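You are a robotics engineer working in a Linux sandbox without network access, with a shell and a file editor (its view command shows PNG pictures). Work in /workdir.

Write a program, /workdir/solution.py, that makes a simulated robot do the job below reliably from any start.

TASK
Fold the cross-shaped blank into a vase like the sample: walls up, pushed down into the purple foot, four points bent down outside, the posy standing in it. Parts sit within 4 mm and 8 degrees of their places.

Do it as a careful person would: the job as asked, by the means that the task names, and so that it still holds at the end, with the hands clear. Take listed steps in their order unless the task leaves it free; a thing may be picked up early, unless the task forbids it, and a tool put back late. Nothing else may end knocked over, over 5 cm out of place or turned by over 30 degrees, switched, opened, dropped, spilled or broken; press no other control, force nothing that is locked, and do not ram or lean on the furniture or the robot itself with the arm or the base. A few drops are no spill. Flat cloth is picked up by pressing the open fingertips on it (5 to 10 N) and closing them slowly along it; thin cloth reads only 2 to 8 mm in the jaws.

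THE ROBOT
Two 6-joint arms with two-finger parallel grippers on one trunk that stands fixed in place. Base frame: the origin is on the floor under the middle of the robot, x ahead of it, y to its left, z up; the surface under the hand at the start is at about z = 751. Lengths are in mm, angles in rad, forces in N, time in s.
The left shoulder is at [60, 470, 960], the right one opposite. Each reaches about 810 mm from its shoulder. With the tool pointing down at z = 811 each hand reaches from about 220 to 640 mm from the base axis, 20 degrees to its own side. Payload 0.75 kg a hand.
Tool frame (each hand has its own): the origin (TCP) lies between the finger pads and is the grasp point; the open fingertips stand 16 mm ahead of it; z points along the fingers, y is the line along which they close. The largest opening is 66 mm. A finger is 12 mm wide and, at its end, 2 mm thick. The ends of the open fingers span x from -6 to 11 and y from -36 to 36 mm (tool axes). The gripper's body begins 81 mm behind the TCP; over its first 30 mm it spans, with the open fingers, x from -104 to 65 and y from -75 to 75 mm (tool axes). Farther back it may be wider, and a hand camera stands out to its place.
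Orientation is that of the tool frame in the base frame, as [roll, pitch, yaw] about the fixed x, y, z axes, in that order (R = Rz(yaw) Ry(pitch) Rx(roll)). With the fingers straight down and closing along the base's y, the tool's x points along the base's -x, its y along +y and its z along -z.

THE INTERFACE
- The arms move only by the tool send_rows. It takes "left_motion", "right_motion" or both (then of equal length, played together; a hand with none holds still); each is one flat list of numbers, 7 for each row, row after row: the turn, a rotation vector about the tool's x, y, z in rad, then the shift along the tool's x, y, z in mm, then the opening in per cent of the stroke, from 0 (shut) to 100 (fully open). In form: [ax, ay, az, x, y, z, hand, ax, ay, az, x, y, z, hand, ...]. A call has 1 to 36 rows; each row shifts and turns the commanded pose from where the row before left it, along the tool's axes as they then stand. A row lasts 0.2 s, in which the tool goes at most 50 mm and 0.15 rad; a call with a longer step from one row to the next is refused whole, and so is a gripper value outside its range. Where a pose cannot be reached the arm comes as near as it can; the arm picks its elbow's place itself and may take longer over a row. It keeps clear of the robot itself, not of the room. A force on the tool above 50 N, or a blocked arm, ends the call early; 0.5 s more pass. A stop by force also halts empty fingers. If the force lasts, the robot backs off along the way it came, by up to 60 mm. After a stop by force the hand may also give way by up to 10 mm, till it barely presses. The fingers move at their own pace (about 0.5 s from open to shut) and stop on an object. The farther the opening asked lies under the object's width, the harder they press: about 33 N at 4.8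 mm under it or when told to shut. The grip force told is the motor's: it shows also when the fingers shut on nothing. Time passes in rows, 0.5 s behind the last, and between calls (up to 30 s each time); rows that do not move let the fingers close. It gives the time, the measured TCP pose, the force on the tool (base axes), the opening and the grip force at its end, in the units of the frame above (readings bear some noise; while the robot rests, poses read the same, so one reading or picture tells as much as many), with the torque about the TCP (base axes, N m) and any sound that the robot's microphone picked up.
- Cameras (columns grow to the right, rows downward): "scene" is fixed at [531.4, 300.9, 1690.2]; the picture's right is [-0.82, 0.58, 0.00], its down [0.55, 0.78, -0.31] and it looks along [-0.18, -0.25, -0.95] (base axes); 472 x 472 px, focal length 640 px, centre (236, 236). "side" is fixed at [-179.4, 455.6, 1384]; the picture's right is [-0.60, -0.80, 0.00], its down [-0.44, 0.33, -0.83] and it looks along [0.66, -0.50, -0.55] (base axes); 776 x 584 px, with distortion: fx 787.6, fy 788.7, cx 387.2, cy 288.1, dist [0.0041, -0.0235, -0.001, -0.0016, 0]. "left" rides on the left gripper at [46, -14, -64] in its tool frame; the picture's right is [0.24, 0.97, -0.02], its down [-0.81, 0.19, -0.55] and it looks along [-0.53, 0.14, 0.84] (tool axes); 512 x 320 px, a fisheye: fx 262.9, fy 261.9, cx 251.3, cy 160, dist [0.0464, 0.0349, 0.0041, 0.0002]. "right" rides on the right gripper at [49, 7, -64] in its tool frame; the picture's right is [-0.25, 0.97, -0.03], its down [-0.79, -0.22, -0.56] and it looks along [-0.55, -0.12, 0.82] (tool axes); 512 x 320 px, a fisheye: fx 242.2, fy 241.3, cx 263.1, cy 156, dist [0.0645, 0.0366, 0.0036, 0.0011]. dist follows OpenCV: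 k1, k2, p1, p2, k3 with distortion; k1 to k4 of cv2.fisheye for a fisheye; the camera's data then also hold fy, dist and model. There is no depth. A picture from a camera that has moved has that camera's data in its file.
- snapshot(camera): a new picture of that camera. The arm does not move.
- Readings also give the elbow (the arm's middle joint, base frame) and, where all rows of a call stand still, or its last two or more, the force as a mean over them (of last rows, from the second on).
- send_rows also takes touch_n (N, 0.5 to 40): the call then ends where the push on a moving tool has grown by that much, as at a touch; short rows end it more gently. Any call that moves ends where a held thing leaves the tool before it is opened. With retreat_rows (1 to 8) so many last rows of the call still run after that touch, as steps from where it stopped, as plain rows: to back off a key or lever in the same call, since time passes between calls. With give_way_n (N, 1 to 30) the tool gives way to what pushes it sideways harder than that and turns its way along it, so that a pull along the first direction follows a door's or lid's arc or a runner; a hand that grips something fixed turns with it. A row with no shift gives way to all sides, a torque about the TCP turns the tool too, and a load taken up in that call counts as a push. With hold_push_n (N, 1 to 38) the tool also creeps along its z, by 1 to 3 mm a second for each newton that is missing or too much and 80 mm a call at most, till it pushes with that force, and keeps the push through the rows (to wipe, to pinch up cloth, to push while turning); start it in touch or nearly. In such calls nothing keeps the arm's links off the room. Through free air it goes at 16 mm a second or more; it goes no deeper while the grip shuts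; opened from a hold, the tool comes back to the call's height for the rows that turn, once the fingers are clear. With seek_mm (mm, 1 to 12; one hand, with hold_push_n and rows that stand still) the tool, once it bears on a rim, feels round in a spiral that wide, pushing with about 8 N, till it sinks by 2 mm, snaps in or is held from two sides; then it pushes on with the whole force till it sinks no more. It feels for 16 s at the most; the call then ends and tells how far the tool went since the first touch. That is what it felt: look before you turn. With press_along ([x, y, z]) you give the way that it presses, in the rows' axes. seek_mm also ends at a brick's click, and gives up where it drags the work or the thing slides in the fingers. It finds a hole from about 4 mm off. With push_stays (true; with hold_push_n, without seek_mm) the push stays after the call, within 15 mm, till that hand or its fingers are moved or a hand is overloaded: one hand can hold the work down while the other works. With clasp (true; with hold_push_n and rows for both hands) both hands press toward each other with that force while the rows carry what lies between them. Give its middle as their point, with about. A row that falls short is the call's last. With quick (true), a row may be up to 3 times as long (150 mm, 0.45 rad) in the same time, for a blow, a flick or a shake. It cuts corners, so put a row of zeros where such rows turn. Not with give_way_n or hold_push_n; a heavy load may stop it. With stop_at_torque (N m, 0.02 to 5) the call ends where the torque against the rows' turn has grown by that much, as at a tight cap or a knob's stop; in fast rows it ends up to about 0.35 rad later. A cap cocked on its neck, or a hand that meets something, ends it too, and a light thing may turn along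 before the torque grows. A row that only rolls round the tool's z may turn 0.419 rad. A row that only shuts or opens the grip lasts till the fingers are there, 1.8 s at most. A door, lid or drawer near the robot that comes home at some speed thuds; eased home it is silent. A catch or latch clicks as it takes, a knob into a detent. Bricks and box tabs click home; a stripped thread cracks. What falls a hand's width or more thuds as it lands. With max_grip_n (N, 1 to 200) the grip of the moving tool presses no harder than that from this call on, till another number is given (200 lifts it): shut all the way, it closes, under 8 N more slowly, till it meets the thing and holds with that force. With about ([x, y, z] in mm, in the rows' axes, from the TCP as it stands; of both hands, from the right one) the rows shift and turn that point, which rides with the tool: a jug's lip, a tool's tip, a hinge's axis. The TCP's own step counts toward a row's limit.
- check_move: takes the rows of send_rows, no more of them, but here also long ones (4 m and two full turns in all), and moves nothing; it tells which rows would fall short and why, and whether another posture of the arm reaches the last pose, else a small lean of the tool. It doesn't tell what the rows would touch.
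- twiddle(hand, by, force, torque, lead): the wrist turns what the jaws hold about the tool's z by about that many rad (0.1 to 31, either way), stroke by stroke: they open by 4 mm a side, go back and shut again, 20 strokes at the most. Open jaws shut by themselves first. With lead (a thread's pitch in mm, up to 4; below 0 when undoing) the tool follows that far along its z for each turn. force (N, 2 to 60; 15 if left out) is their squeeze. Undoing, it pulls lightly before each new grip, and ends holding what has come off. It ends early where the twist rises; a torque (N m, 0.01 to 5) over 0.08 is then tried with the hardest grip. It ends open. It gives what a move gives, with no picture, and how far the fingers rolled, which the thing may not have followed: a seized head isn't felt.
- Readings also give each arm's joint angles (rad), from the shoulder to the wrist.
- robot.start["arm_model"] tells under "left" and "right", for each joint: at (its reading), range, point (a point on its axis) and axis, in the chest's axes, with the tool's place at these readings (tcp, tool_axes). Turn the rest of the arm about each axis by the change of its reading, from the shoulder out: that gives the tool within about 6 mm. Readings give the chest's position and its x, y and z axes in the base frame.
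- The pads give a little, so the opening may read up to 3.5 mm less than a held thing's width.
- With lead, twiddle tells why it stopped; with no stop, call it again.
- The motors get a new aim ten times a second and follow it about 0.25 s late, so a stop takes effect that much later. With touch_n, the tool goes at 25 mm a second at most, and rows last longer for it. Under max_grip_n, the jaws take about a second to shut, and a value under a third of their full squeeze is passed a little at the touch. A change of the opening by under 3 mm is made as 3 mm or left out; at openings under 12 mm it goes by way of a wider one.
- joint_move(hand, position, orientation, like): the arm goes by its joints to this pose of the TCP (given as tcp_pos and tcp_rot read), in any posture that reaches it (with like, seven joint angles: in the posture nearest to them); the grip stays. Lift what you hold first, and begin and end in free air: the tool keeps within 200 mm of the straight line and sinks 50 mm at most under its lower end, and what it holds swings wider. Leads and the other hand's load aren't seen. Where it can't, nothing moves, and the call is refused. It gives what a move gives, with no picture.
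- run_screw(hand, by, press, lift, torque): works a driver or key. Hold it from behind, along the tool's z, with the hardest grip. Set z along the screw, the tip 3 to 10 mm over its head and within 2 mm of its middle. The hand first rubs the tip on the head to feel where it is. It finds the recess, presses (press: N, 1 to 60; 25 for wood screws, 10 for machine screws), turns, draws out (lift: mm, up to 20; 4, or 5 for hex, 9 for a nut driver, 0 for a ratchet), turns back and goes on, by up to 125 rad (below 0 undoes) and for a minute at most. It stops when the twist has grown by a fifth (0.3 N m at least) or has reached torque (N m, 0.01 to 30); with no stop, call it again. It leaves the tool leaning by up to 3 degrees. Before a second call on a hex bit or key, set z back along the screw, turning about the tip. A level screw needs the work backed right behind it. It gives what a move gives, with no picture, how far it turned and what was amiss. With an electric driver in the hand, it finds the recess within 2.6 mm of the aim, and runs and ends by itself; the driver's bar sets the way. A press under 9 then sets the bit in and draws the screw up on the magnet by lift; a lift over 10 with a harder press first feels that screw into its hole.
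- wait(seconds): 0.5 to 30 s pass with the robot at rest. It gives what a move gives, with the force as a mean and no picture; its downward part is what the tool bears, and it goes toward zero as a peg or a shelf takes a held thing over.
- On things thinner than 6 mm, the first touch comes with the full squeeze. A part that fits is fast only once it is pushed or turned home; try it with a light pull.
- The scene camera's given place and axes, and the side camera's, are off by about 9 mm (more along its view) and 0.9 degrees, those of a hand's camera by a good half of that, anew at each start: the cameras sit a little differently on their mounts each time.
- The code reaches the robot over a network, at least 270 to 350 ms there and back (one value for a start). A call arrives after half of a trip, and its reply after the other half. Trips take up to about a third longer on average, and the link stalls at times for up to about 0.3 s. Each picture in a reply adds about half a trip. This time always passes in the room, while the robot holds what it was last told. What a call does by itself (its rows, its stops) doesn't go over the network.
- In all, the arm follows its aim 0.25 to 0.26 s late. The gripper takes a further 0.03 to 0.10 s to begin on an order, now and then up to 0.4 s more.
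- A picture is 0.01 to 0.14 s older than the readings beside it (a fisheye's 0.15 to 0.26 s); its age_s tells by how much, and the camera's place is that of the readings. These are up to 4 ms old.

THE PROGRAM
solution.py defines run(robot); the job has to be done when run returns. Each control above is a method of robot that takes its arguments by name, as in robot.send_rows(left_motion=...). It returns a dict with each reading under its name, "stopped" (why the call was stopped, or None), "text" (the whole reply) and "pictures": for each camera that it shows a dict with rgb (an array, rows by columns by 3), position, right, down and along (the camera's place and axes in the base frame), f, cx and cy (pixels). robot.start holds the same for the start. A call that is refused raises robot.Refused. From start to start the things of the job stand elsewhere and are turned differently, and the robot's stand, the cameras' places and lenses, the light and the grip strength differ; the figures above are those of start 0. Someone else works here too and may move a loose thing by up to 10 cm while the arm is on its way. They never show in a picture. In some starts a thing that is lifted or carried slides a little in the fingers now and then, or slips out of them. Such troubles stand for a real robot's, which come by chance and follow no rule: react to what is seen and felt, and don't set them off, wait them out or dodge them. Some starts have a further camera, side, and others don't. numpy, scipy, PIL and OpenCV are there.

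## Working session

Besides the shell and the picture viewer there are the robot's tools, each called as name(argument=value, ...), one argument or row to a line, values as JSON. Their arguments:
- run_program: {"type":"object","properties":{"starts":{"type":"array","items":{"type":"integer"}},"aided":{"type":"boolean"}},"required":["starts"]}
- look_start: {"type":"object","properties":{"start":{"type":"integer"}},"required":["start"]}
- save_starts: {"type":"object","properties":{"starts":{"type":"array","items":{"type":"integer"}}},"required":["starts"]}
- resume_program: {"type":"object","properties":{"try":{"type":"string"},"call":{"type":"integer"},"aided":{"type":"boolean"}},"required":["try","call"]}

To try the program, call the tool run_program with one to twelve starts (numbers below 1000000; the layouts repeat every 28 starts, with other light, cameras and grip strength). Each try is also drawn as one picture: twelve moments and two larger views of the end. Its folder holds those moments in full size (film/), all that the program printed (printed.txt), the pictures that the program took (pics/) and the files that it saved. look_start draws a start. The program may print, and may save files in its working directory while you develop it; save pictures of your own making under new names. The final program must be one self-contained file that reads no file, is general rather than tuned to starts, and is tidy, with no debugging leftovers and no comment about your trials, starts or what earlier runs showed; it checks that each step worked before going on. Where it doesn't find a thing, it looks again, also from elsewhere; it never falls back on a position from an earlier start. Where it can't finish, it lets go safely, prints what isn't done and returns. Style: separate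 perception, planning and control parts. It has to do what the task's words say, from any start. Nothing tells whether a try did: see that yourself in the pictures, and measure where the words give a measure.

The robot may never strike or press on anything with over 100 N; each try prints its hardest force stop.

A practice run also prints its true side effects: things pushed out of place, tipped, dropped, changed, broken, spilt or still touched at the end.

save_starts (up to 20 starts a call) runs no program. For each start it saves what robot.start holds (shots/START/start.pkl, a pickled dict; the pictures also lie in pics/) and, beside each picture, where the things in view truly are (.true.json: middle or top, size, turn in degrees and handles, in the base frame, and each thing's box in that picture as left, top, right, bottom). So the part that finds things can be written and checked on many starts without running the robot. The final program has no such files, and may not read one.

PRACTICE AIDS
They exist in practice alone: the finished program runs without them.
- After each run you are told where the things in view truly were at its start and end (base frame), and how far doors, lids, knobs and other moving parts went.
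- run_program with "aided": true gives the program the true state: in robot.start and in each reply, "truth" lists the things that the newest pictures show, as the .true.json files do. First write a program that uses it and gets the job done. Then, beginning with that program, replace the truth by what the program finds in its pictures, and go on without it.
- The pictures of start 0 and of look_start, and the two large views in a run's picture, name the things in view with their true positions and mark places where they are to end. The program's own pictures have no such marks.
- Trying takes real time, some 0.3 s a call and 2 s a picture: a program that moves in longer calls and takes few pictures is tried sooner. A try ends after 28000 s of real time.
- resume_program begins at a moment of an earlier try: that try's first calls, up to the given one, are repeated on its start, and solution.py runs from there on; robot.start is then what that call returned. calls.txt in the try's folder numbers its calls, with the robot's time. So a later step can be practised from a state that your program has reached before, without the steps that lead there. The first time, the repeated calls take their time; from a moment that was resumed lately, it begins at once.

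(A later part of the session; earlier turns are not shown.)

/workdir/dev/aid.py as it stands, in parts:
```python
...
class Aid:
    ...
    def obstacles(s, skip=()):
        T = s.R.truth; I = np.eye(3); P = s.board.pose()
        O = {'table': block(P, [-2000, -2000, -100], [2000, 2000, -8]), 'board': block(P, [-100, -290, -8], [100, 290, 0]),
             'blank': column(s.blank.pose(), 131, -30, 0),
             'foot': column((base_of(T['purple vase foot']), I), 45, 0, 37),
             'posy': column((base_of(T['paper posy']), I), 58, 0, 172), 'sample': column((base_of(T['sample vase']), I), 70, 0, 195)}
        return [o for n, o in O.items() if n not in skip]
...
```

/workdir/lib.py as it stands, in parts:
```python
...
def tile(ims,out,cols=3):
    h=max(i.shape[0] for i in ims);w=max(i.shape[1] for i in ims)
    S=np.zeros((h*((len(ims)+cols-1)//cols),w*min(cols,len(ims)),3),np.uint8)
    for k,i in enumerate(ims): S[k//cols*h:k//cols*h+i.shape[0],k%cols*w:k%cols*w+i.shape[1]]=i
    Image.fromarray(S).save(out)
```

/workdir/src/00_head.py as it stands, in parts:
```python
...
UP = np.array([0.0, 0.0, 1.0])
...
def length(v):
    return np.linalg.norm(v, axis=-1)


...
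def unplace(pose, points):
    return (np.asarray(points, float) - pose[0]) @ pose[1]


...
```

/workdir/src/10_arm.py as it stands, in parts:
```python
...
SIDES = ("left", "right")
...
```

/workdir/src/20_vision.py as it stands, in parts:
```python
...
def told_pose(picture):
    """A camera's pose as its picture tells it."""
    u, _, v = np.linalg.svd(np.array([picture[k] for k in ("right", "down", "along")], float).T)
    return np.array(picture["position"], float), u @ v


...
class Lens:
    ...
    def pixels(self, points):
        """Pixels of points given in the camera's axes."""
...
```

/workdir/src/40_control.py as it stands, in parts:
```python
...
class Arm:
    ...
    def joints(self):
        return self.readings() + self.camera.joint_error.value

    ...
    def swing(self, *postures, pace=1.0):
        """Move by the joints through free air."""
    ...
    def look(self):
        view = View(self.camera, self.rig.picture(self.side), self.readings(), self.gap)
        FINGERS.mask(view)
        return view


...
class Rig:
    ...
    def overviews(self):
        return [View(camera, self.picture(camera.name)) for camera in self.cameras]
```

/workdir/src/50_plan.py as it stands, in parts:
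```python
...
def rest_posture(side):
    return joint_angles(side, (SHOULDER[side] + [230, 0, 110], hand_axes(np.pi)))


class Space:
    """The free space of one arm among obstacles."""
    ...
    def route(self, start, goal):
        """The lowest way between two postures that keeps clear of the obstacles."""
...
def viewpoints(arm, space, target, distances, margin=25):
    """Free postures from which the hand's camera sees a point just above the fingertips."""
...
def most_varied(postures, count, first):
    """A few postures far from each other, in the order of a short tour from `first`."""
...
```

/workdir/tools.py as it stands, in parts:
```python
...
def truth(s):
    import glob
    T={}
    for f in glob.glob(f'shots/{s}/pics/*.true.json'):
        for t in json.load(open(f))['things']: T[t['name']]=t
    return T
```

```bash
cd /workdir && cat src/40_control.py src/50_plan.py
```

```text
# ======================================================================================
# Control
# ======================================================================================

class Arm:
    """One arm. It takes true tool poses and makes up for reading errors and joint friction."""

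    FRICTION = np.array([0.33, 0.58, 0.55, 0.15, 0.13, 0.3]) * DEG
    MAX_ROWS = 36

    def __init__(self, rig, side):
        self.rig, self.side = rig, side
        start = rig.robot.start
        self.command = read_pose(start, side)
        picture = start["pictures"].get(side) or rig.picture(side)
        self.camera = HandCamera(side, compose(invert(self.command), told_pose(picture)))
        self.opening = min(self.gap, FULL_GAP)
        # How far each joint's command must lead its reading to move it down (0) or up (1).
        self.lead = np.array([-self.FRICTION, self.FRICTION])
        self.give = np.zeros(6)

    @property
    def gap(self):
        return self.rig.reading[self.side + "_finger_gap"]

    def readings(self):
        coarse = np.delete(self.rig.reading[self.side + "_joint angles"], 2) * JOINT_SIGNS[self.side]
        if abs(coarse[4]) < 0.1:
            return coarse
        return joint_angles(self.side, read_pose(self.rig.reading, self.side), coarse)

    def joints(self):
        return self.readings() + self.camera.joint_error.value

    def pose(self):
        return tool_pose(self.side, self.joints())

    def strain(self):
        """Each joint's command less its reading."""
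        readings = self.readings()
        return joint_angles(self.side, self.command, readings) - readings

    def send(self, commands, openings, **options):
        """Play motor poses as rows."""
        rows = []
        for command, opening in zip(commands, openings):
            shift, rot = compose(invert(self.command), command)
            pieces = int(max(length(shift) / 48, length(turn_vector(rot)) / 0.145)) + 1
            for left in range(pieces, 0, -1):
                step = blend(self.command, command, 1 / left)
                shift, rot = compose(invert(self.command), step)
                rows.append([*turn_vector(rot), *shift, np.clip(100 * opening / FULL_GAP, 0, 100)])
                self.command = step
            self.command, self.opening = command, opening
        for first in range(0, len(rows), self.MAX_ROWS):
            motion = [float(x) for row in rows[first:first + self.MAX_ROWS] for x in row]
            reply = self.rig.call("send_rows", **{self.side + "_motion": motion}, **options)
            if reply["stopped"] or "out of reach" in reply["text"]:
                self.command = read_pose(reply, self.side)
                raise Setback(f"the {self.side} arm stopped: {reply['stopped'] or 'out of reach'}")

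    def drive(self, postures, openings=None, learn=False, push=0.0):
        """Go through true postures, one to a row, with each command leading by the friction."""
        before = self.readings()
        wanted = np.array(postures) - self.camera.joint_error.value
        lead, turning_point = np.clip(self.strain() - self.give, *self.lead), before.copy()
        self.give = joint_give(self.side, postures[-1], -push * UP)
        way, run = np.zeros(6, int), np.zeros(6)
        commands = []
        for q in wanted:
            step = np.where(np.abs(q - turning_point) > 0.04 * DEG, q - turning_point, 0)
            moving = step != 0
            run = np.where(step * run < 0, step, run + step)
            way[moving], turning_point[moving] = step[moving] > 0, q[moving]
            lead[moving] = self.lead[way, np.arange(6)][moving]
            if not commands:
                commands.append(tool_pose(self.side, before + lead + self.give))
            commands.append(tool_pose(self.side, turning_point + lead + self.give))
        openings = [self.opening] * len(wanted) if openings is None else list(openings)
        self.send(commands, [self.opening] + openings)
        if learn:
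            short = np.clip(turning_point - self.readings(), -0.5 * DEG, 0.5 * DEG) * (run != 0)
            self.lead += 0.4 * short
            self.lead[way, np.arange(6)] += 0.45 * short
            band = np.clip((self.lead[1] - self.lead[0]) / 2, 0.4 * self.FRICTION, 1.8 * self.FRICTION)
            self.lead = self.lead.mean(0) + np.array([-band, band])

    def follow(self, poses, speed=60.0, openings=None, learn=False):
        """Move straight from pose to pose, at `speed` mm a second, easing into the last."""
        postures, gaps = [self.joints()], [self.opening]
        here = self.pose()
        for pose, opening in zip(poses, openings or [self.opening] * len(poses)):
            distance = max(length(pose[0] - here[0]), 200 * length(turn_vector(here[1].T @ pose[1])))
            shares = np.linspace(0, 1, int(distance / (0.2 * speed)) + 2)[1:]
            gaps += list(gaps[-1] + shares * (opening - gaps[-1]))
            for share in shares:
                postures.append(joint_angles(self.side, blend(here, pose, share), postures[-1]))
            here = pose
        if min(joint_room(q) for q in postures) < min(joint_room(postures[0]), 0) - 0.04:
            raise Setback(f"the way of the {self.side} arm leads out of its reach")
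        self.drive(eased(postures), eased(gaps), learn)

    def settle(self, pose, tolerance=0.8):
        """Correct the tool in free air until it is at the pose."""
        for _ in range(5):
            position, rot = self.pose()
            if length(position - pose[0]) < tolerance and length(turn_vector(rot.T @ pose[1])) < tolerance * DEG:
                break
            self.drive([joint_angles(self.side, pose, self.joints())], learn=True)

    def move(self, pose, speed=60.0, tolerance=0.8):
        self.follow([pose], speed, learn=True)
        self.settle(pose, tolerance)

    def swing(self, *postures, pace=1.0):
        """Move by the joints through free air."""
        path = [self.joints()]
        for goal in postures:
            for q in [*wrist_crossing(path[-1], goal), goal]:
                shift = length(tool_pose(self.side, q)[0] - tool_pose(self.side, path[-1])[0])
                rows = int(max(shift / 35, np.abs(q - path[-1]).max() / 0.13) / pace) + 1
                path += list(np.linspace(path[-1], q, rows + 1)[1:])
        self.drive(eased(path))

    def grip(self, opening, force=None, rows=3):
        options = {} if force is None else {"max_grip_n": force}
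        self.send([self.command] * rows, [opening] * rows, **options)

    def look(self):
        view = View(self.camera, self.rig.picture(self.side), self.readings(), self.gap)
        FINGERS.mask(view)
        return view


def wrist_crossing(a, b):
    """Waypoints that keep the rolling joints still while the wrist passes through straight."""
    if a[4] * b[4] >= 0:
        return []
    straight, band = a[4] / (a[4] - b[4]), 0.2 / abs(a[4] - b[4])
    ends = [a + np.clip(straight + side * band, 0, 1) * (b - a) for side in (-1, 1)]
    for q in ends:
        q[3::2] = (a + straight * (b - a))[3::2]
    return ends


def eased(path):
    """A path without its first point, and with its last step spread over three rows."""
    last = path[-1] - path[-2]
    return list(path[1:-1]) + [path[-1] - share * last for share in (0.4, 0.1, 0.0)]


class Rig:
    """The robot with its arms and cameras."""

    def __init__(self, robot):
        self.robot, self.reading = robot, robot.start
        self.arms = {side: Arm(self, side) for side in SIDES}
        self.cameras = [FixedCamera(name) for name in ("scene", "side")
                        if name == "scene" or name in robot.start["pictures"]]

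    def call(self, control, **arguments):
        try:
            self.reading = getattr(self.robot, control)(**arguments)
        except self.robot.Refused as refusal:
            raise Setback(f"{control} was refused: {refusal}") from refusal
        return self.reading

    def picture(self, name):
        return self.robot.snapshot(camera=name)["pictures"][name]

    def overviews(self):
        return [View(camera, self.picture(camera.name)) for camera in self.cameras]


# ======================================================================================
# Planning
# ======================================================================================

def block(pose, low, high):
    """Distance function of a box that spans from `low` to `high` in a pose's axes."""
    middle, half = np.add(low, high) / 2, np.subtract(high, low) / 2

    def distance(points):
        beyond = np.abs(unplace(pose, points) - middle) - half
        return length(np.maximum(beyond, 0)) + np.minimum(beyond.max(-1), 0)
    return distance


def column(pose, radius, low, high):
    """Distance function of a cylinder round a pose's z axis."""
    def distance(points):
        local = unplace(pose, points)
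        beyond = np.stack([length(local[..., :2]) - radius,
                           np.abs(local[..., 2] - (low + high) / 2) - (high - low) / 2], -1)
        return length(np.maximum(beyond, 0)) + np.minimum(beyond.max(-1), 0)
    return distance


TRUNK = block((np.zeros(3), np.eye(3)), [-500, -900, 0], [160, 900, 870])


def shell(low, high, step=16):
    """Points on the faces of a box."""
    points = grid(*(np.linspace(a, b, int((b - a) / step) + 2) for a, b in zip(low, high)))
    return points[((points == low) | (points == high)).any(1)]


HAND_BODY = np.concatenate([shell([-33, -75, -105], [33, 75, -81]),
                            shell([36, -28, -81], [65, 28, -52]),
                            shell([-104, -25, -160], [-33, 25, -92]),
                            shell([-45, -35, -215], [40, 35, -105], 22)])


def hand_points(gap):
    cuts = np.concatenate([np.linspace(*Fingers.SECTIONS[:2], 6), Fingers.SECTIONS[2:]])
    return np.concatenate([HAND_BODY] + [Fingers.section(cut, gap, sign, 3)
                                         for cut in cuts for sign in (1, -1)])


def arm_points(side, q, hand):
    """Points on the hand (given in the tool's axes) and on the forearm."""
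    elbow, wrist, rot = arm_links(side, q)
    around = ring(36, 0, 6) @ tool_axes(wrist - elbow, heading(q[0] + QUARTER)).T
    forearm = np.linspace(elbow, wrist, 12)[:, None] + around
    return np.concatenate([place((wrist + HAND * rot[:, 2], rot), hand), forearm.reshape(-1, 3)])


def hand_axes(spin, lean=0.0, toward=0.0):
    """Fingers down with the camera's side at bearing `spin`, leaning to point `toward` a bearing."""
    return turn(lean * heading(toward - QUARTER)) @ tool_axes(-UP, heading(spin - QUARTER))


def rest_posture(side):
    return joint_angles(side, (SHOULDER[side] + [230, 0, 110], hand_axes(np.pi)))


class Space:
    """The free space of one arm among obstacles."""

    def __init__(self, side, obstacles, gap=FULL_GAP, load=None):
        self.side, self.obstacles = side, [TRUNK, *obstacles]
        self.hand = hand_points(gap) if load is None else np.concatenate([hand_points(gap), load])

    def clearance(self, postures):
        points = np.concatenate([arm_points(self.side, q, self.hand) for q in postures])
        return min(distance(points).min() for distance in self.obstacles)

    def postures(self, poses, near=None):
        """Joint angles along poses, or None where one is out of reach or the wrist would flip."""
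        path = []
        for pose in poses:
            near = joint_angles(self.side, pose, near)
            if joint_room(near) < 0 or abs(near[4]) < 0.2 or (path and near[4] * path[-1][4] < 0):
                return None
            path.append(near)
        return path

    def raised(self, q):
        """Postures ever higher above a posture, drawn back toward the shoulder where need be."""
        position, rot = tool_pose(self.side, q)
        path = []
        for rise in (50, 110, 180, 260):
            for back in (0, 25, 50, 90, 140):
                higher = joint_angles(self.side, (position + rise * UP - back * heading(q[0]), rot), q)
                higher[3:] = np.clip(higher, JOINT_MIN, JOINT_MAX)[3:]
                if joint_room(higher) >= 0:
                    path.append(higher)
                    break
        return path

    def route(self, start, goal):
        """The lowest way between two postures that keeps clear of the obstacles."""
        def leg(a, b):
            key = a.tobytes(), b.tobytes()
            if key not in known:
                known[key] = self.clearance(np.linspace(a, b, int(np.abs(b - a).max() / 0.04) + 2))
            return known[key]

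        known = {}
        ups, downs = self.raised(start), self.raised(goal)
        at_start, at_goal = (min(0.8 * self.clearance([q]) - 2, 25) for q in (start, goal))
        ways = []
        for i, j in sorted(itertools.product(range(len(ups) + 1), range(len(downs) + 1)), key=sum):
            way = [start] + ups[:i] + downs[:j][::-1] + [goal]
            spare = min(leg(a, b) - min(at_start if n < max(i, 1) else 25, at_goal if n > i - (j == 0) else 25)
                        for n, (a, b) in enumerate(zip(way, way[1:])))
            if spare >= 0:
                return way[1:]
            ways.append((spare, way[1:]))
        spare, way = max(ways, key=lambda entry: entry[0])
        if spare < -12:
            raise Setback(f"the {self.side} arm finds no free way")
        return way


def viewpoints(arm, space, target, distances, margin=25):
    """Free postures from which the hand's camera sees a point just above the fingertips."""
    eye, rot = arm.camera.mount()
    sight = rot @ unit([0, -0.12, 1])
    found = []
    leans = [(0, 0)] + [(lean * DEG, toward * DEG) for lean in (25, 50) for toward in range(0, 360, 45)]
    for distance, spin, lean in itertools.product(distances, np.arange(0, 360, 30) * DEG, leans):
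        axes = hand_axes(spin, *lean)
        path = space.postures([(target - axes @ (eye + distance * sight), axes)])
        if path and path[0][4] > 0.4 and (axes @ sight)[2] < -0.5 and space.clearance(path) > margin:
            found.append(path[0])
    return found


def most_varied(postures, count, first):
    """A few postures far from each other, in the order of a short tour from `first`."""
    weights = np.array([2, 2, 2, 1, 1.3, 0.6])
    postures = np.array(postures)
    chosen = [postures[length((postures - np.median(postures, axis=0)) * weights).argmin()]]
    while len(chosen) < min(count, len(postures)):
        chosen.append(postures[np.min([length((postures - q) * weights) for q in chosen], 0).argmax()])
    tour = [chosen.pop(0)]
    while chosen:
        tour.append(chosen.pop(int(np.argmin([np.abs(q - tour[-1]).max() for q in chosen]))))
    return tour
```

```bash
cd /workdir && cat dev/aid.py dev/rec.py dev/e8.py build.py lib.py tools.py notes.sh pk.py mkres.py last.py
```

```text
def true_blank(T):
    piv = np.array([T[f'blossom vase blank {w} point']['pivot'] for w in ('front', 'right', 'back', 'left')])
    low = np.array([T[f'blossom vase blank {w} wall']['pivot'] for w in ('front', 'right', 'back', 'left')])
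    return low.mean(0), wrap(T['blossom vase blank']['yaw'] * DEG, QUARTER)
def base_of(t): return np.array([*t['centre'][:2], t['foot_top_z'][0]])
class Aid:
    def __init__(s, R):
        s.R = R; s.rig = rig = Rig(R); T = R.truth
        for side, arm in rig.arms.items():
            p, r = arm.pose()
            arm.swing(Space(side, []).raised(arm.joints())[0], rest_posture(side))
        scene = rig.overviews()[0]
        b = T['folding board']
        s.board = Board([*b['centre'][:2], b['foot_top_z'][0] + 8], wrap((b['yaw'] + 90) * DEG, np.pi))
        s.blank = Blank(*true_blank(T))
        s.foot = Foot(base_of(T['purple vase foot']), wrap(T['purple vase foot']['yaw'] * DEG, QUARTER))
        for sh in (s.board, s.blank, s.foot): sh.where.spread[:4] = [.3, .3, .3, .3 * DEG]
        s.pairs = []; free = s.board.unknowns + s.blank.unknowns + s.foot.unknowns
        for side, target in (('left', s.blank.position), ('right', s.foot.position + 20 * UP)):
            arm = rig.arms[side]; space = Space(side, s.obstacles())
            seat_camera([arm.look()])
            free += arm.camera.unknowns
            for n, q in enumerate(most_varied(viewpoints(arm, space, target, (200, 280)), 5, None)):
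                arm.swing(*space.route(arm.joints(), q)); view = arm.look()
                aim_roughly(view, s.board, s.blank, (10 if n == 0 else 6) * DEG)
                new = [(view, sh) for sh in (s.board, s.blank, s.foot, FINGERS)]
                s.pairs += new; free += [view.play]
                O = fit([p for p in s.pairs if p[0].camera is arm.camera], arm.camera.unknowns + [p[0].play for p in s.pairs[::4] if p[0].camera is arm.camera], (12, 6, 3))

            arm.swing(*space.route(arm.joints(), rest_posture(side)))
        fit(s.pairs, free, (3,))
        R.note("CAL", {side: (np.round(a.camera.joint_error.value, 5).tolist(), np.round(a.camera.error.value, 4).tolist()) for side, a in rig.arms.items()})

        R.note(s.board.where.value, s.blank.where.value, s.foot.where.value)
    def obstacles(s, skip=()):
        T = s.R.truth; I = np.eye(3); P = s.board.pose()
        O = {'table': block(P, [-2000, -2000, -100], [2000, 2000, -8]), 'board': block(P, [-100, -290, -8], [100, 290, 0]),
             'blank': column(s.blank.pose(), 131, -30, 0),
             'foot': column((base_of(T['purple vase foot']), I), 45, 0, 37),
             'posy': column((base_of(T['paper posy']), I), 58, 0, 172), 'sample': column((base_of(T['sample vase']), I), 70, 0, 195)}
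        return [o for n, o in O.items() if n not in skip]
    def go(s, side, pose, skip=(), flip=0, **kw):
        arm = s.rig.arms[side]; space = Space(side, s.obstacles(skip), **kw)
        q = both_postures(side, pose)[flip]; s.R.note('go', side, q / DEG, 'room', round(joint_room(q), 2), 'clear', round(space.clearance([q])))
        arm.swing(*space.route(arm.joints(), q)); arm.settle(pose); s.err(side, pose)
    def err(s, side, pose, tag=''):
        arm = s.rig.arms[side]; p, r = arm.pose()
        s.R.note(tag, 'err', p - pose[0], turn_vector(r @ pose[1].T) / DEG, 'gap', arm.gap, 'F', s.rig.reading[side + '_ft_force'], s.rig.reading[side + '_grip_force'], 'strain', np.round(arm.strain() / DEG, 2).tolist())
def scoop_pose(c, out, r, z, pitch, gap):
    pointing = -heading(out) * np.cos(pitch) - UP * np.sin(pitch)
    upper = -heading(out) * np.sin(pitch) + UP * np.cos(pitch)
    return c + r * heading(out) + z * UP - 15.5 * pointing + gap / 2 * upper, tool_axes(pointing, -upper)
def lay(A, off=(0, 0, 0), twist=0):
    R = A.R; L = A.rig.arms['left']; c = A.blank.position; f = A.foot.position + 37.5 * UP + off
    home = lambda p, yaw: bearing(SHOULDER['left'] - p) + wrap(yaw - bearing(SHOULDER['left'] - p), QUARTER)
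    out, fout = A.blank.yaw + QUARTER, home(f, A.foot.yaw) + twist
    pose = lambda *a: scoop_pose(c, out, *a)
    A.go('left', pose(150, 20, 30 * DEG, 66), skip=('blank',), flip=1)
    L.follow([pose(a[0], a[1], a[2] * DEG, 66) for a in [(145, -15, 28), (115, -18, 25), (72, -18, 22)]], 40, learn=True)
    gaps = [66, 50, 14]
    L.follow([pose(72, -3, 20 * DEG, 66), pose(73, 10, 18 * DEG, 50), pose(73, 19, 15 * DEG, 14)], 25, gaps, learn=True)
    L.grip(0); A.err('left', pose(73, 19, 15 * DEG, 14)); R.state('shut')
    P = L.pose(); L.move((P[0] + 50 * UP, P[1]), 40); R.state('lifted')
    held = unplace(L.pose(), true_blank(R.truth)[0]); R.note('held', held)
    th = 12.5 * DEG
    axes = scoop_pose(f, fout, 0, 0, th, 0)[1]
    centre = f - 31 * heading(fout) - 31 * axes[:, 2]
    at = lambda h: (centre + h * UP - axes @ held, axes)
    L.swing(joint_angles('left', at(45), L.joints())); L.move(at(6), 40); R.state('over')
    L.follow([at(0)], 20); A.err('left', at(0)); R.state('down')
    L.grip(66); R.state('open')
    P = L.pose(); L.follow([(P[0] + 65 * heading(fout), P[1]), (P[0] + 75 * heading(fout) + 80 * UP, P[1])], 50); R.state('away')
    L.swing(*Space('left', A.obstacles(('blank',))).route(L.joints(), rest_posture('left')))
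def fold_all(A, tops=(100, 100, 100, 100), waits=(0, 0, 0, 0), verbose=False):
    R = A.R; L = A.rig.arms['left']; c0 = A.blank.position
    say = R.state if verbose else (lambda t: None)
    for k, (top, wait) in enumerate(zip(tops, waits)):
        c, yaw = true_blank(R.truth); c[2] = c0[2]
        out = 80 * DEG + wrap(yaw - 80 * DEG, QUARTER)
        pose = lambda *a: scoop_pose(c, out, *a)
        first = pose(150, 20, 30 * DEG, 66)
        L.swing(*Space('left', A.obstacles(('blank',))).route(L.joints(), both_postures('left', first)[0])); L.grip(66, rows=1)
        L.follow([pose(a[0], a[1], a[2] * DEG, 66) for a in [(145, -15, 28), (115, -18, 25), (70, -18, 22)]], 50, learn=True)
        L.follow([pose(70, -3, 20 * DEG, 66), pose(70, 10, 18 * DEG, 50), pose(70, 18, 15 * DEG, 14)], 25, [66, 50, 14])
        L.grip(0); R.state('shut') if verbose else R.snapshot(camera='side')
        held = unplace(L.pose(), true_blank(R.truth)[0]) - [0, 0, BASE]; held[1] = 0
        if verbose: R.note('held', held)
        def at(c, out, pitch, rise):
            axes = scoop_pose(c, out, 0, 0, pitch * DEG, 0)[1]
            return c + BASE * heading(out) + rise * UP - axes @ held, axes
        L.follow([at(c0, out, p, max(0, (40 - p) * .4)) for p in np.linspace(20, top, 9)], 80); say(f'top {top}')
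        if verbose: A.err('left', at(c0, out, top, 0))
        if wait: R.wait(seconds=wait)
        if k == 3:
            L.follow([at(c0, out, p, 1) for p in np.linspace(top, 48, 6)], 80); break
        L.follow([at(c0, o, p, 2) for o, p in zip(np.linspace(out, 152 * DEG, 10), np.linspace(top - 10, 68, 10))], 100, learn=True); say('down')
        L.grip(60); say("open")
        P = L.pose(); back = P[0] - 75 * P[1][:, 2]
        L.follow([(back, P[1])], 60); R.state('away')
    L.follow([at(c0, out, 48, 60)], 60); R.state('lifted')
    f = base_of(R.truth['purple vase foot']) + 32 * UP
    fout = bearing(SHOULDER['left'] - f); fout += wrap(R.truth['purple vase foot']['yaw'] * DEG - fout, QUARTER)
    L.swing(joint_angles('left', at(f, fout, 48, 50), L.joints())); L.move(at(f, fout, 48, 10)); say('over')
    L.follow([at(f, fout, 48, -1)], 20); say('down'); L.grip(60); say("open")
    P = L.pose(); L.follow([(P[0] - 75 * P[1][:, 2], P[1])], 60); R.state('placed')
    L.swing(*Space('left', A.obstacles(('blank',))).route(L.joints(), rest_posture('left')))
def sink(A, G, pose, limit, force=0, verbose=False):
    R = A.R
    for _ in range(60):
        z = G.pose()[0][2]
        if z < pose[0][2] + 0.5: break
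        P = (np.array([*pose[0][:2], max(z - 2, pose[0][2])]), pose[1])
        G.drive([joint_angles(G.side, P, G.joints())], push=force)
        moved = z - G.pose()[0][2]
        if verbose: A.err(G.side, pose, f'f{force}')
        if moved < 1:
            if force >= limit: break
            force += 2.5
        elif moved > 3.5: force = max(0, force - 1.5)
    A.err(G.side, pose, f'f{force}'); R.state()
def bend(A, G, way, hold, verbose=True, depth=20):
    """way: bearing of the point that is bent"""
    R = A.R; top = base_of(R.truth['purple vase foot']) + 78 * UP
    spin = min((way + QUARTER, way - QUARTER), key=lambda s: abs(joint_angles(G.side, (top, hand_axes(s)))[5]))
    def at(r, h, gap, tilt=0):
        """outer fingertip's pad at radius r and height h"""
        axes = hand_axes(spin, tilt * DEG, way); outer = axes[:, 1] * np.sign(axes[:, 1] @ heading(way))
        return top + r * heading(way) + h * UP - gap / 2 * outer - axes @ [3.7, 0, 15.5], axes
    def go(tag, *steps, speed=15):
        G.follow([at(*s) for s in steps], speed, [s[2] for s in steps])
        if verbose: A.err(G.side, at(*steps[-1]), tag); R.state()
    G.grip(14); G.move(at(7, 50, 14)); G.move(at(7, 4, 14, 16))
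    go('spread', (20, 8, 40, 16), (25, 9, 50, 16), (42, 11, 66, 16), speed=5)
    go("flat", (43, -3, 66, 4))
    go('close', (43, -4, 22, 0))
    go('down', (42, -12, 19, 0), (38, -depth, 14, 0))
    go('in', (34, -depth, 14, 0))
    G.grip(0); A.err(G.side, at(34, -depth, 14)); R.state('pinch')
    if hold: R.wait(seconds=hold)
    G.follow([at(43, -8, 26), at(43, 50, 26)], 20, [26, 26]); R.state('out')


# ---------------- development harness
import pickle, time, traceback
np.set_printoptions(precision=1, suppress=True, linewidth=200)
class Rec:
    def __init__(s, robot):
        s.r = robot; s.start = robot.start; s.Refused = robot.Refused; s.log = [('start', {}, dict(robot.start))]
        s.truth = {}; s.take(robot.start); s.notes = []
    def take(s, rep):
        t = rep.get('truth') or []
        for x in (t['things'] if isinstance(t, dict) else t): s.truth[x['name']] = x
    def __getattr__(s, n):
        def f(**kw):
            rep = getattr(s.r, n)(**kw); s.log.append((n, kw, dict(rep))); s.take(rep); return rep
        return f
    def note(s, *a):
        s.notes.append(f'[{len(s.log)-1}] ' + ' '.join(str(x) for x in a))
    def save(s):
        pickle.dump(s.log, open('log.pkl', 'wb')); open('notes.txt', 'w').write('\n'.join(s.notes) + '\n')
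    def state(s, tag='', cam='side'):
        if cam: s.snapshot(camera=cam)
        T = s.truth; o = tag
        for n in ('blossom vase blank', 'purple vase foot', 'paper posy'):
            t = T[n]; o += f" | {n[-5:]} {[int(x) for x in t['centre']]} y{t['yaw']:.0f} t{t['tilt']}"
        for k in ('wall', 'point'):
            o += f' | {k} ' + ' '.join(f"{T[f'blossom vase blank {w} {k}']['now']:.1f}" for w in ('front', 'right', 'back', 'left'))
        s.note(o)
def run(robot):
    global REC
    REC = Rec(robot)
    try: experiment(REC)
    except Exception: REC.note(traceback.format_exc()); print(traceback.format_exc()[-600:])
    finally: REC.save()

def experiment(R):
    A = Aid(R)
    G = A.rig.arms['right']; foot = lambda: base_of(R.truth['purple vase foot'])
    spin = A.foot.yaw + np.pi
    at = lambda h, spin, r=0: (foot() + (h + 15.5) * UP - 3.7 * heading(spin) + r * heading(spin - QUARTER), hand_axes(spin))
    sp = spin + 45 * DEG
    A.go('right', at(150, sp), skip=('blank',), gap=0); G.look(); G.move(at(36, sp))
    f = 0
    for h in (29, 26, 23, 20, 17, 14, 10): sink(A, G, at(h, sp), 12, f); f = 2.5
    G.look(); G.follow([at(135, sp)]); R.state('out'); G.look()
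    G.move(at(135, spin)); G.move(at(50, spin))
    for h in (20, 15, 10, 0): sink(A, G, at(h, spin), 20, f)
    G.follow([at(135, spin)]); R.state('out'); G.grip(66); G.look()
    for k in range(4):
        bend(A, G, A.foot.yaw + k * QUARTER, 12, k == 3)
    G.grip(66); G.move(at(150, spin)); G.look()
    space = Space('right', A.obstacles(('blank',)) + [column((foot(), np.eye(3)), 60, 0, 110)])
    for q in most_varied(viewpoints(G, space, foot() + 50 * UP, (170, 220)), 5, None):
        G.swing(*space.route(G.joints(), q)); G.look()
import sys,glob
parts=sorted(glob.glob('/workdir/src/*.py'))+(['/workdir/dev/rec.py']+sys.argv[1:] if sys.argv[1:] else [])
open('/workdir/solution.py','w').write(''.join(open(f).read() for f in parts).rstrip()+'\n')
compile(open('/workdir/solution.py').read(),'solution.py','exec')
import glob,pickle,sys,time,json
for f in sorted(glob.glob('/workdir/src/*.py')): exec(compile(open(f).read(),f,'exec'))
from PIL import Image
np.set_printoptions(precision=2,suppress=True,linewidth=200)
def draw(view,outlines=(),k=2,pts=None,box=None,gamma=1):
    im=cv2.resize((255*(view.rgb/255)**gamma).astype(np.uint8),None,fx=k,fy=k,interpolation=cv2.INTER_CUBIC)
    cs,_=cv2.findContours(cv2.resize((view.clear<.5).astype(np.uint8),None,fx=k,fy=k),cv2.RETR_LIST,cv2.CHAIN_APPROX_NONE);cv2.drawContours(im,cs,-1,(0,90,200),1)
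    def dot(u,c): cv2.circle(im,(int((u[0]+.5)*k),int((u[1]+.5)*k)),1,c,-1)
    for o in outlines:
        if o.view is not view: continue
        for u in o.shape.pixels(view,o.expected): dot(u,(255,0,0))
        for u,m in zip(o.pixels,o.misfit()): dot(u,(0,255,0) if abs(m)<1.2 else (255,200,0))
    if pts is not None:
        for u in np.clip(view.project(pts),-999,2000): dot(u,(0,255,255))
    if box: im=im[int(box[1]*k):int(box[3]*k),int(box[0]*k):int(box[2]*k)]
    return im
def tile(ims,out,cols=3):
    h=max(i.shape[0] for i in ims);w=max(i.shape[1] for i in ims)
    S=np.zeros((h*((len(ims)+cols-1)//cols),w*min(cols,len(ims)),3),np.uint8)
    for k,i in enumerate(ims): S[k//cols*h:k//cols*h+i.shape[0],k%cols*w:k%cols*w+i.shape[1]]=i
    Image.fromarray(S).save(out)
import numpy as np, cv2, json, pickle
from PIL import Image
def crop(path, box, scale, out):
    im=Image.open(path).convert('RGB').crop(box)
    im=im.resize((int(im.width*scale),int(im.height*scale)),Image.LANCZOS); im.save(out)
def sheet(paths,out,cols=3,scale=1.0):
    ims=[Image.open(p).convert('RGB') if isinstance(p,str) else Image.fromarray(p) for p in paths]
    ims=[i.resize((int(i.width*scale),int(i.height*scale)),Image.LANCZOS) for i in ims]
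    w=max(i.width for i in ims);h=max(i.height for i in ims)
    S=Image.new('RGB',(w*cols,h*((len(ims)+cols-1)//cols)))
    for k,i in enumerate(ims): S.paste(i,((k%cols)*w,(k//cols)*h))
    S.save(out)
def truth(s):
    import glob
    T={}
    for f in glob.glob(f'shots/{s}/pics/*.true.json'):
        for t in json.load(open(f))['things']: T[t['name']]=t
    return T
cat ${1:-$(ls -d /workdir/runs/* | tail -1)}/notes.txt | sed 's/|  posy[^|]*//; s/  */ /g; s/\[ /[/g; s/strain.*//; s/| point 0.0 0 0 0.0//; s/,//g; s/-0\.0\b/0/g' 
import sys,pickle,glob
from lib import *
# usage: pk.py run idx,idx,... x0,y0,x1,y1 scale cols
run=glob.glob(f'runs/{sys.argv[1]}*')[0];d=pickle.load(open(run+'/log.pkl','rb'))
b=[int(x) for x in sys.argv[3].split(',')];k=float(sys.argv[4]);ims=[]
for i in sys.argv[2].split(','):
    p=list(d[int(i)][2]['pictures'].values())[0]['rgb'][b[1]:b[3],b[0]:b[2]]
    im=cv2.resize(np.ascontiguousarray(p),None,fx=k,fy=k,interpolation=cv2.INTER_CUBIC);cv2.putText(im,i,(4,16),0,.5,(255,255,0),1);ims.append(im)
tile(ims,'v/a.png',int(sys.argv[5]))
from lib import *
import re
run,call=glob.glob(f'runs/{sys.argv[1]}*')[0],int(sys.argv[2])
d=pickle.load(open(run+'/log.pkl','rb'));out={}
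for side in SIDES:
    cmd=read_pose(d[0][2],side)
    for n,k,r in d[:call+1]:
        if n=='send_rows' and side+'_motion' in k:
            for row in np.array(k[side+'_motion']).reshape(-1,7): cmd=compose(cmd,(row[3:6],turn(row[:3])))
    out[side]=(cmd[0].tolist(),cmd[1].tolist())
known={t['name']:t for n,k,r in d[:call+1] for t in (r.get('truth') or [])}
cal=re.search(r'CAL (.*)',open(run+'/notes.txt').read())[1]
open('dev/res.py','w').write(f'''
class Aid(Aid):
    def __init__(s, R):
        s.R = R; R.truth.update({known}); s.rig = Rig(R); R.snapshot(camera='side'); R.snapshot(camera='scene'); T = R.truth
        for side, a in s.rig.arms.items():
            a.camera.joint_error.value[:], a.camera.error.value[:] = {cal}[side]
            a.command = tuple(np.array(x) for x in {out}[side])
        b = T['folding board']
        s.board = Board([*b['centre'][:2], b['foot_top_z'][0] + 8], wrap((b['yaw'] + 90) * DEG, np.pi))
        s.blank = Blank(*true_blank(T))
        s.foot = Foot(base_of(T['purple vase foot']), wrap(T['purple vase foot']['yaw'] * DEG, QUARTER))
''')
from lib import *
d=pickle.load(open((sys.argv[1] if sys.argv[1:] else sorted(glob.glob('runs/*'))[-1])+'/log.pkl','rb'))
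prev=None
for i,(n,k,r) in enumerate(d):
    if 'out of reach' in r.get('text','') or r.get('stopped'):
        side='left' if 'left_motion' in k else 'right'
        print(i,n,[l for l in r['text'].split('\n') if 'reach' in l or 'stop' in l],'from',np.array(prev[side+'_joint angles'])/DEG,'to',np.array(r[side+'_joint angles'])/DEG)
    if 'time' in r: prev=r
```

View /workdir/start0/pics/000_side.png

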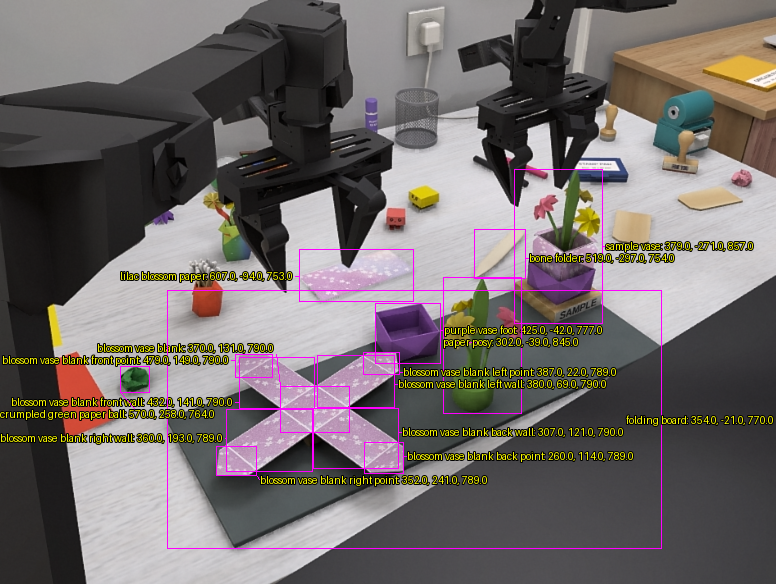

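View /workdir/start0/pics/000_scene.png

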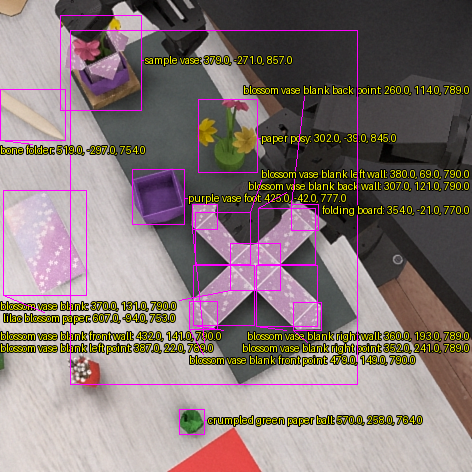

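```bash
cd /workdir && python -c "
import json
from tools import *
T=truth(0)
for n,t in T.items():
    if 'wall' in n and 'front' not in n: continue
    if 'point' in n and 'front' not in n: continue
    print(t)
d=json.load(open('shots/0/pics/000_scene.true.json'));print({k:v for k,v in d.items() if k!='things'})
"; ls shots/*/pics/*side.png | wc -l; ls runs
```

```text
{'name': 'purple vase foot', 'centre': [425.0, -42.0, 777.0], 'size': [78.0, 78.0, 37.0], 'yaw': 161.0, 'tilt': 0, 'foot_top_z': [759.0, 796.0], 'box': [45, 62, 111, 136]}
{'name': 'blossom vase blank', 'centre': [370.0, 131.0, 790.0], 'size': [52.0, 52.0, 1.0], 'yaw': 99.0, 'tilt': 0, 'foot_top_z': [789.0, 790.0], 'box': [186, 64, 236, 112]}
{'name': 'paper posy', 'centre': [302.0, -39.0, 845.0], 'size': [86.0, 80.0, 172.0], 'yaw': 68.0, 'tilt': 0, 'foot_top_z': [759.0, 931.0], 'box': [-43, -80, 123, 70]}
{'name': 'blossom vase blank front wall', 'centre': [432.0, 141.0, 790.0], 'moves': 'turns', 'axis': [0.16, -0.99, 0.0], 'pivot': [395.0, 135.0, 790.0], 'now': -0.1, 'shut_open': [90.0, 0.0], 'box': [188, 107, 230, 162]}
{'name': 'sample vase', 'centre': [379.0, -271.0, 857.0], 'size': [108.0, 108.0, 195.0], 'yaw': -96.0, 'tilt': 0, 'foot_top_z': [759.0, 954.0], 'box': [-81, -10, -4, 93]}
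{'name': 'folding board', 'centre': [354.0, -21.0, 770.0], 'size': [580.0, 200.0, 38.0], 'yaw': -96.0, 'tilt': 0, 'foot_top_z': [751.0, 789.0], 'box': [-85, -130, 346, 171]}
{'name': 'blossom vase blank front point', 'centre': [479.0, 149.0, 790.0], 'handles': [[491.0, 151.0, 789.0]], 'moves': 'turns', 'axis': [0.16, -0.99, 0.0], 'pivot': [468.0, 147.0, 789.0], 'now': -0.0, 'shut_open': [-122.0, 0.0], 'box': [190, 160, 225, 179]}
{'name': 'bone folder', 'centre': [519.0, -297.0, 754.0], 'size': [159.0, 24.0, 6.0], 'yaw': 110.0, 'tilt': 180, 'foot_top_z': [751.0, 757.0], 'box': [-58, 112, -4, 135]}
{'name': 'crumpled green paper ball', 'centre': [570.0, 258.0, 764.0], 'size': [35.0, 34.0, 25.0], 'yaw': -43.0, 'tilt': 0, 'foot_top_z': [751.0, 776.0], 'box': [254, 201, 272, 219]}
{'name': 'lilac blossom paper', 'centre': [607.0, -94.0, 753.0], 'corners': [[634.0, -172.0, 751.0], [651.0, -23.0, 751.0], [576.0, -15.0, 753.0], [559.0, -164.0, 753.0]], 'top_z': 755.0, 'own_corners': [[651.0, -23.0, 751.0], [634.0, -172.0, 751.0], [634.0, -172.0, 751.0], [651.0, -23.0, 751.0]], 'lies_open': 0.51}
{'time_s': 0.0}
35
003_start17
004_start0
006_start14
006_start22
006_start26
007_start0
008_start0
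009_start7
010_start7
011_start7
012_start7
013_start7
014_start7
015_start7
016_start7
017_start7
018_start7
019_start7
020_start7
```

```bash
cd /workdir && cat > t.py <<'E'
from lib import *
ims=[]
for run in ['004_start0','006_start14','006_start22','006_start26','016_start7']:
    try: d=pickle.load(open(f'runs/{run}/log.pkl','rb'))
    except Exception as e: print(run,e); continue
    T={t['name']:t for n,k,r in d[:1] for t in (r.get('truth') or [])}
    if 'paper posy' not in T: print(run,'none');continue
    c=np.array(T['paper posy']['centre']);got=[]
    for i,(n,k,r) in enumerate(d):
        for cam,p in (r.get('pictures') or {}).items():
            if cam in SIDES:
                P=told_pose(p);l=unplace(P,c);u=Lens(p).pixels(l)
                if 60<u[0]<450 and 70<u[1]<250: got.append((length(l),i,cam,u))
    got.sort(key=lambda g:g[0]);print(run,T['paper posy']['yaw'],[(int(g[0]),g[1],g[2]) for g in got[:6]])
    for g in got[:3]:
        p=d[g[1]][2]['pictures'][g[2]]['rgb'];u=g[3].astype(int)
        p=np.pad(p,((100,100),(100,100),(0,0)))[u[1]+10:u[1]+190,u[0]+10:u[0]+190]
        ims.append(cv2.resize(p,None,fx=2,fy=2,interpolation=cv2.INTER_CUBIC))
tile(ims[:12],'v/a.png',4)
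E
python t.py
```

```text
004_start0 none
006_start14 none
006_start22 none
006_start26 none
016_start7 -86.0 [(231, 23, 'right'), (598, 13, 'left')]
```

View /workdir/v/a.png

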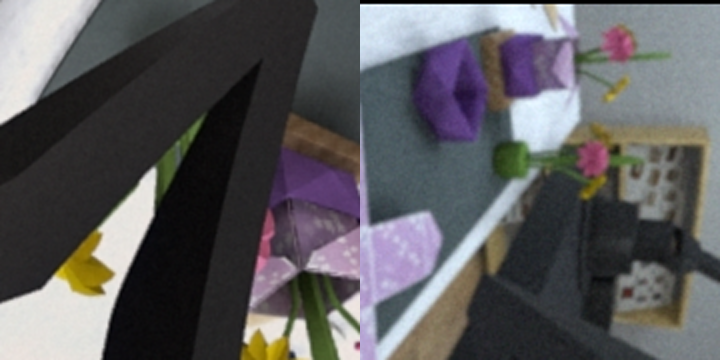

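```bash
cd /workdir && cat > dev/e9.py <<'E'
def experiment(R):
    A = Aid(R)
    G = A.rig.arms['right']; c = np.array(R.truth['paper posy']['centre'])
    space = Space('right', A.obstacles())
    for q in most_varied(viewpoints(G, space, c - 10 * UP, (200, 260)), 12, None):
        G.swing(*space.route(G.joints(), q)); G.look()
    G.swing(*space.route(G.joints(), rest_posture('right'))); A.rig.overviews()
E
python build.py dev/aid.py dev/e9.py
```

```text
(no output)
```

run_program(
  starts=[0,27],
  aided=true,
)

```text
start 0: the program ran to its end; ended at 166 s after 59 calls; force stops 0; side effects: none; picture: runs/021_start0/film.png
truly, at the start (base frame, mm): purple vase foot middle [425.0, -42.0, 777.0], turned 161.0 degrees; blossom vase blank middle [370.0, 131.0, 790.0], turned 99.0 degrees; paper posy middle [302.0, -39.0, 845.0], turned 68.0 degrees; blossom vase blank back wall middle [307.0, 121.0, 790.0], turned to -0.1 degrees (shut 90.0, open 0.0); blossom vase blank right wall middle [360.0, 193.0, 789.0], turned to -0.2 degrees (shut 90.0, open 0.0); blossom vase blank back point middle [260.0, 114.0, 789.0], turned to -0.0 degrees (shut -122.0, open 0.0); blossom vase blank right point middle [352.0, 241.0, 789.0], turned to -0.0 degrees (shut -122.0, open 0.0); blossom vase blank left wall middle [380.0, 69.0, 790.0], turned to -0.2 degrees (shut 90.0, open 0.0); blossom vase blank front wall middle [432.0, 141.0, 790.0], turned to -0.1 degrees (shut 90.0, open 0.0); sample vase middle [379.0, -271.0, 857.0], turned -96.0 degrees; blossom vase blank left point middle [387.0, 22.0, 789.0], turned to -0.0 degrees (shut -122.0, open 0.0); folding board middle [354.0, -21.0, 770.0], turned -96.0 degrees; blossom vase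 blank front point middle [479.0, 149.0, 790.0], turned to -0.0 degrees (shut -122.0, open 0.0); bone folder middle [519.0, -297.0, 754.0], turned 110.0 degrees; crumpled green paper ball middle [570.0, 258.0, 764.0], turned -43.0 degrees; lilac blossom paper middle [607.0, -94.0, 753.0], its own corners [[651.0, -23.0, 751.0], [634.0, -172.0, 751.0], [634.0, -172.0, 751.0], [651.0, -23.0, 751.0]], 51% lying open
truly, at the end (base frame, mm): purple vase foot middle [425.0, -42.0, 777.0], turned 161.0 degrees; blossom vase blank middle [370.0, 131.0, 790.0], turned 99.0 degrees; paper posy middle [302.0, -39.0, 845.0], turned 68.0 degrees; sample vase middle [379.0, -271.0, 857.0], turned -96.0 degrees; wooden plaque middle [446.0, -521.0, 753.0], turned -55.0 degrees; blossom vase blank right point middle [352.0, 241.0, 789.0], turned to -0.0 degrees (shut -122.0, open 0.0); blossom vase blank right wall middle [360.0, 193.0, 789.0], turned to -0.2 degrees (shut 90.0, open 0.0); eraser middle [532.0, -490.0, 756.0], turned -75.0 degrees; wooden plaque middle [429.0, -704.0, 753.0], turned -107.0 degrees; bone folder middle [519.0, -297.0, 754.0], turned 110.0 degrees; blossom vase blank back wall middle [307.0, 121.0, 790.0], turned to -0.1 degrees (shut 90.0, open 0.0)
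truly, parts that move: blossom vase blank back wall turns from 90 (shut) to 0 (open) degrees: -0.1 at the start, -0.1 to -0.1 on the way, -0.1 at the end; blossom vase blank right wall turns from 90 (shut) to 0 (open) degrees: -0.2 at the start, -0.2 to -0.2 on the way, -0.2 at the end; blossom vase blank back point turns from -122 (shut) to 0 (open) degrees: -0 at the start, -0 to -0 on the way, -0 at the end; blossom vase blank right point turns from -122 (shut) to 0 (open) degrees: -0 at the start, -0 to -0 on the way, -0 at the end; blossom vase blank left wall turns from 90 (shut) to 0 (open) degrees: -0.2 at the start, -0.2 to -0.2 on the way, -0.2 at the end; blossom vase blank front wall turns from 90 (shut) to 0 (open) degrees: -0.1 at the start, -0.1 to -0.1 on the way, -0.1 at the end; blossom vase blank left point turns from -122 (shut) to 0 (open) degrees: -0 at the start, -0 to -0 on the way, -0 at the end; blossom vase blank front point turns from -122 (shut) to 0 (open) degrees: -0 at the start, -0 to -0 on the way, -0 at the end

start 27: the program ran to its end; ended at 169 s after 60 calls; force stops 0; side effects: none; picture: runs/021_start27/film.png
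truly, at the start (base frame, mm): purple vase foot middle [320.0, -67.0, 780.0], turned 4.0 degrees; blossom vase blank middle [381.0, 153.0, 792.0], turned 66.0 degrees; paper posy middle [579.0, -73.0, 782.0], turned 83.0 degrees; blossom vase blank back wall middle [323.0, 178.0, 792.0], turned to -0.1 degrees (shut 90.0, open 0.0); blossom vase blank left wall middle [355.0, 95.0, 792.0], turned to -0.2 degrees (shut 90.0, open 0.0); blossom vase blank back point middle [280.0, 198.0, 792.0], turned to -0.0 degrees (shut -122.0, open 0.0); sample vase middle [406.0, -244.0, 859.0], turned -95.0 degrees; blossom vase blank left point middle [335.0, 51.0, 792.0], turned to -0.0 degrees (shut -122.0, open 0.0); blossom vase blank right wall middle [407.0, 210.0, 792.0], turned to -0.1 degrees (shut 90.0, open 0.0); blossom vase blank front wall middle [438.0, 127.0, 792.0], turned to -0.1 degrees (shut 90.0, open 0.0); blossom vase blank right point middle [426.0, 254.0, 792.0], turned to -0.0 degrees (shut -122.0, open 0.0); blossom vase blank front point middle [482.0, 107.0, 792.0], turned to -0.0 degrees (shut -122.0, open 0.0); folding board middle [374.0, 5.0, 772.0], turned -95.0 degrees; crumpled green paper ball middle [558.0, 110.0, 767.0], turned -80.0 degrees; cotton swab middle [628.0, -23.0, 793.0], turned -96.0 degrees; lilac blossom paper middle [617.0, -165.0, 755.0], its own corners [[662.0, -95.0, 754.0], [644.0, -244.0, 754.0], [644.0, -244.0, 754.0], [662.0, -95.0, 754.0]], 51% lying open
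truly, at the end (base frame, mm): purple vase foot middle [320.0, -67.0, 780.0], turned 4.0 degrees; blossom vase blank middle [381.0, 153.0, 792.0], turned 66.0 degrees; paper posy middle [579.0, -73.0, 782.0], turned 83.0 degrees; blossom vase blank right point middle [426.0, 254.0, 792.0], turned to -0.0 degrees (shut -122.0, open 0.0); wooden plaque middle [458.0, -567.0, 755.0], turned -95.0 degrees; sample vase middle [406.0, -244.0, 859.0], turned -95.0 degrees; blossom vase blank back point middle [280.0, 198.0, 792.0], turned to -0.0 degrees (shut -122.0, open 0.0); blossom vase blank right wall middle [407.0, 210.0, 792.0], turned to -0.1 degrees (shut 90.0, open 0.0); blossom vase blank back wall middle [323.0, 178.0, 792.0], turned to -0.1 degrees (shut 90.0, open 0.0); bone folder middle [569.0, -472.0, 756.0], turned 9.0 degrees; ink pad lid middle [524.0, -685.0, 769.0], turned to -0.0 degrees (shut 0.0, open 120.0); ink pad middle [526.0, -687.0, 760.0], turned -133.0 degrees
truly, parts that move: blossom vase blank back wall turns from 90 (shut) to 0 (open) degrees: -0.1 at the start, -0.1 to -0.1 on the way, -0.1 at the end; blossom vase blank left wall turns from 90 (shut) to 0 (open) degrees: -0.2 at the start, -0.2 to -0.2 on the way, -0.2 at the end; blossom vase blank back point turns from -122 (shut) to 0 (open) degrees: -0 at the start, -0 to -0 on the way, -0 at the end; blossom vase blank left point turns from -122 (shut) to 0 (open) degrees: -0 at the start, -0 to -0 on the way, -0 at the end; blossom vase blank right wall turns from 90 (shut) to 0 (open) degrees: -0.1 at the start, -0.1 to -0.1 on the way, -0.1 at the end; blossom vase blank front wall turns from 90 (shut) to 0 (open) degrees: -0.1 at the start, -0.1 to -0.1 on the way, -0.1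 at the end; blossom vase blank right point turns from -122 (shut) to 0 (open) degrees: -0 at the start, -0 to -0 on the way, -0 at the end; blossom vase blank front point turns from -122 (shut) to 0 (open) degrees: -0 at the start, -0 to -0 on the way, -0 at the end
```

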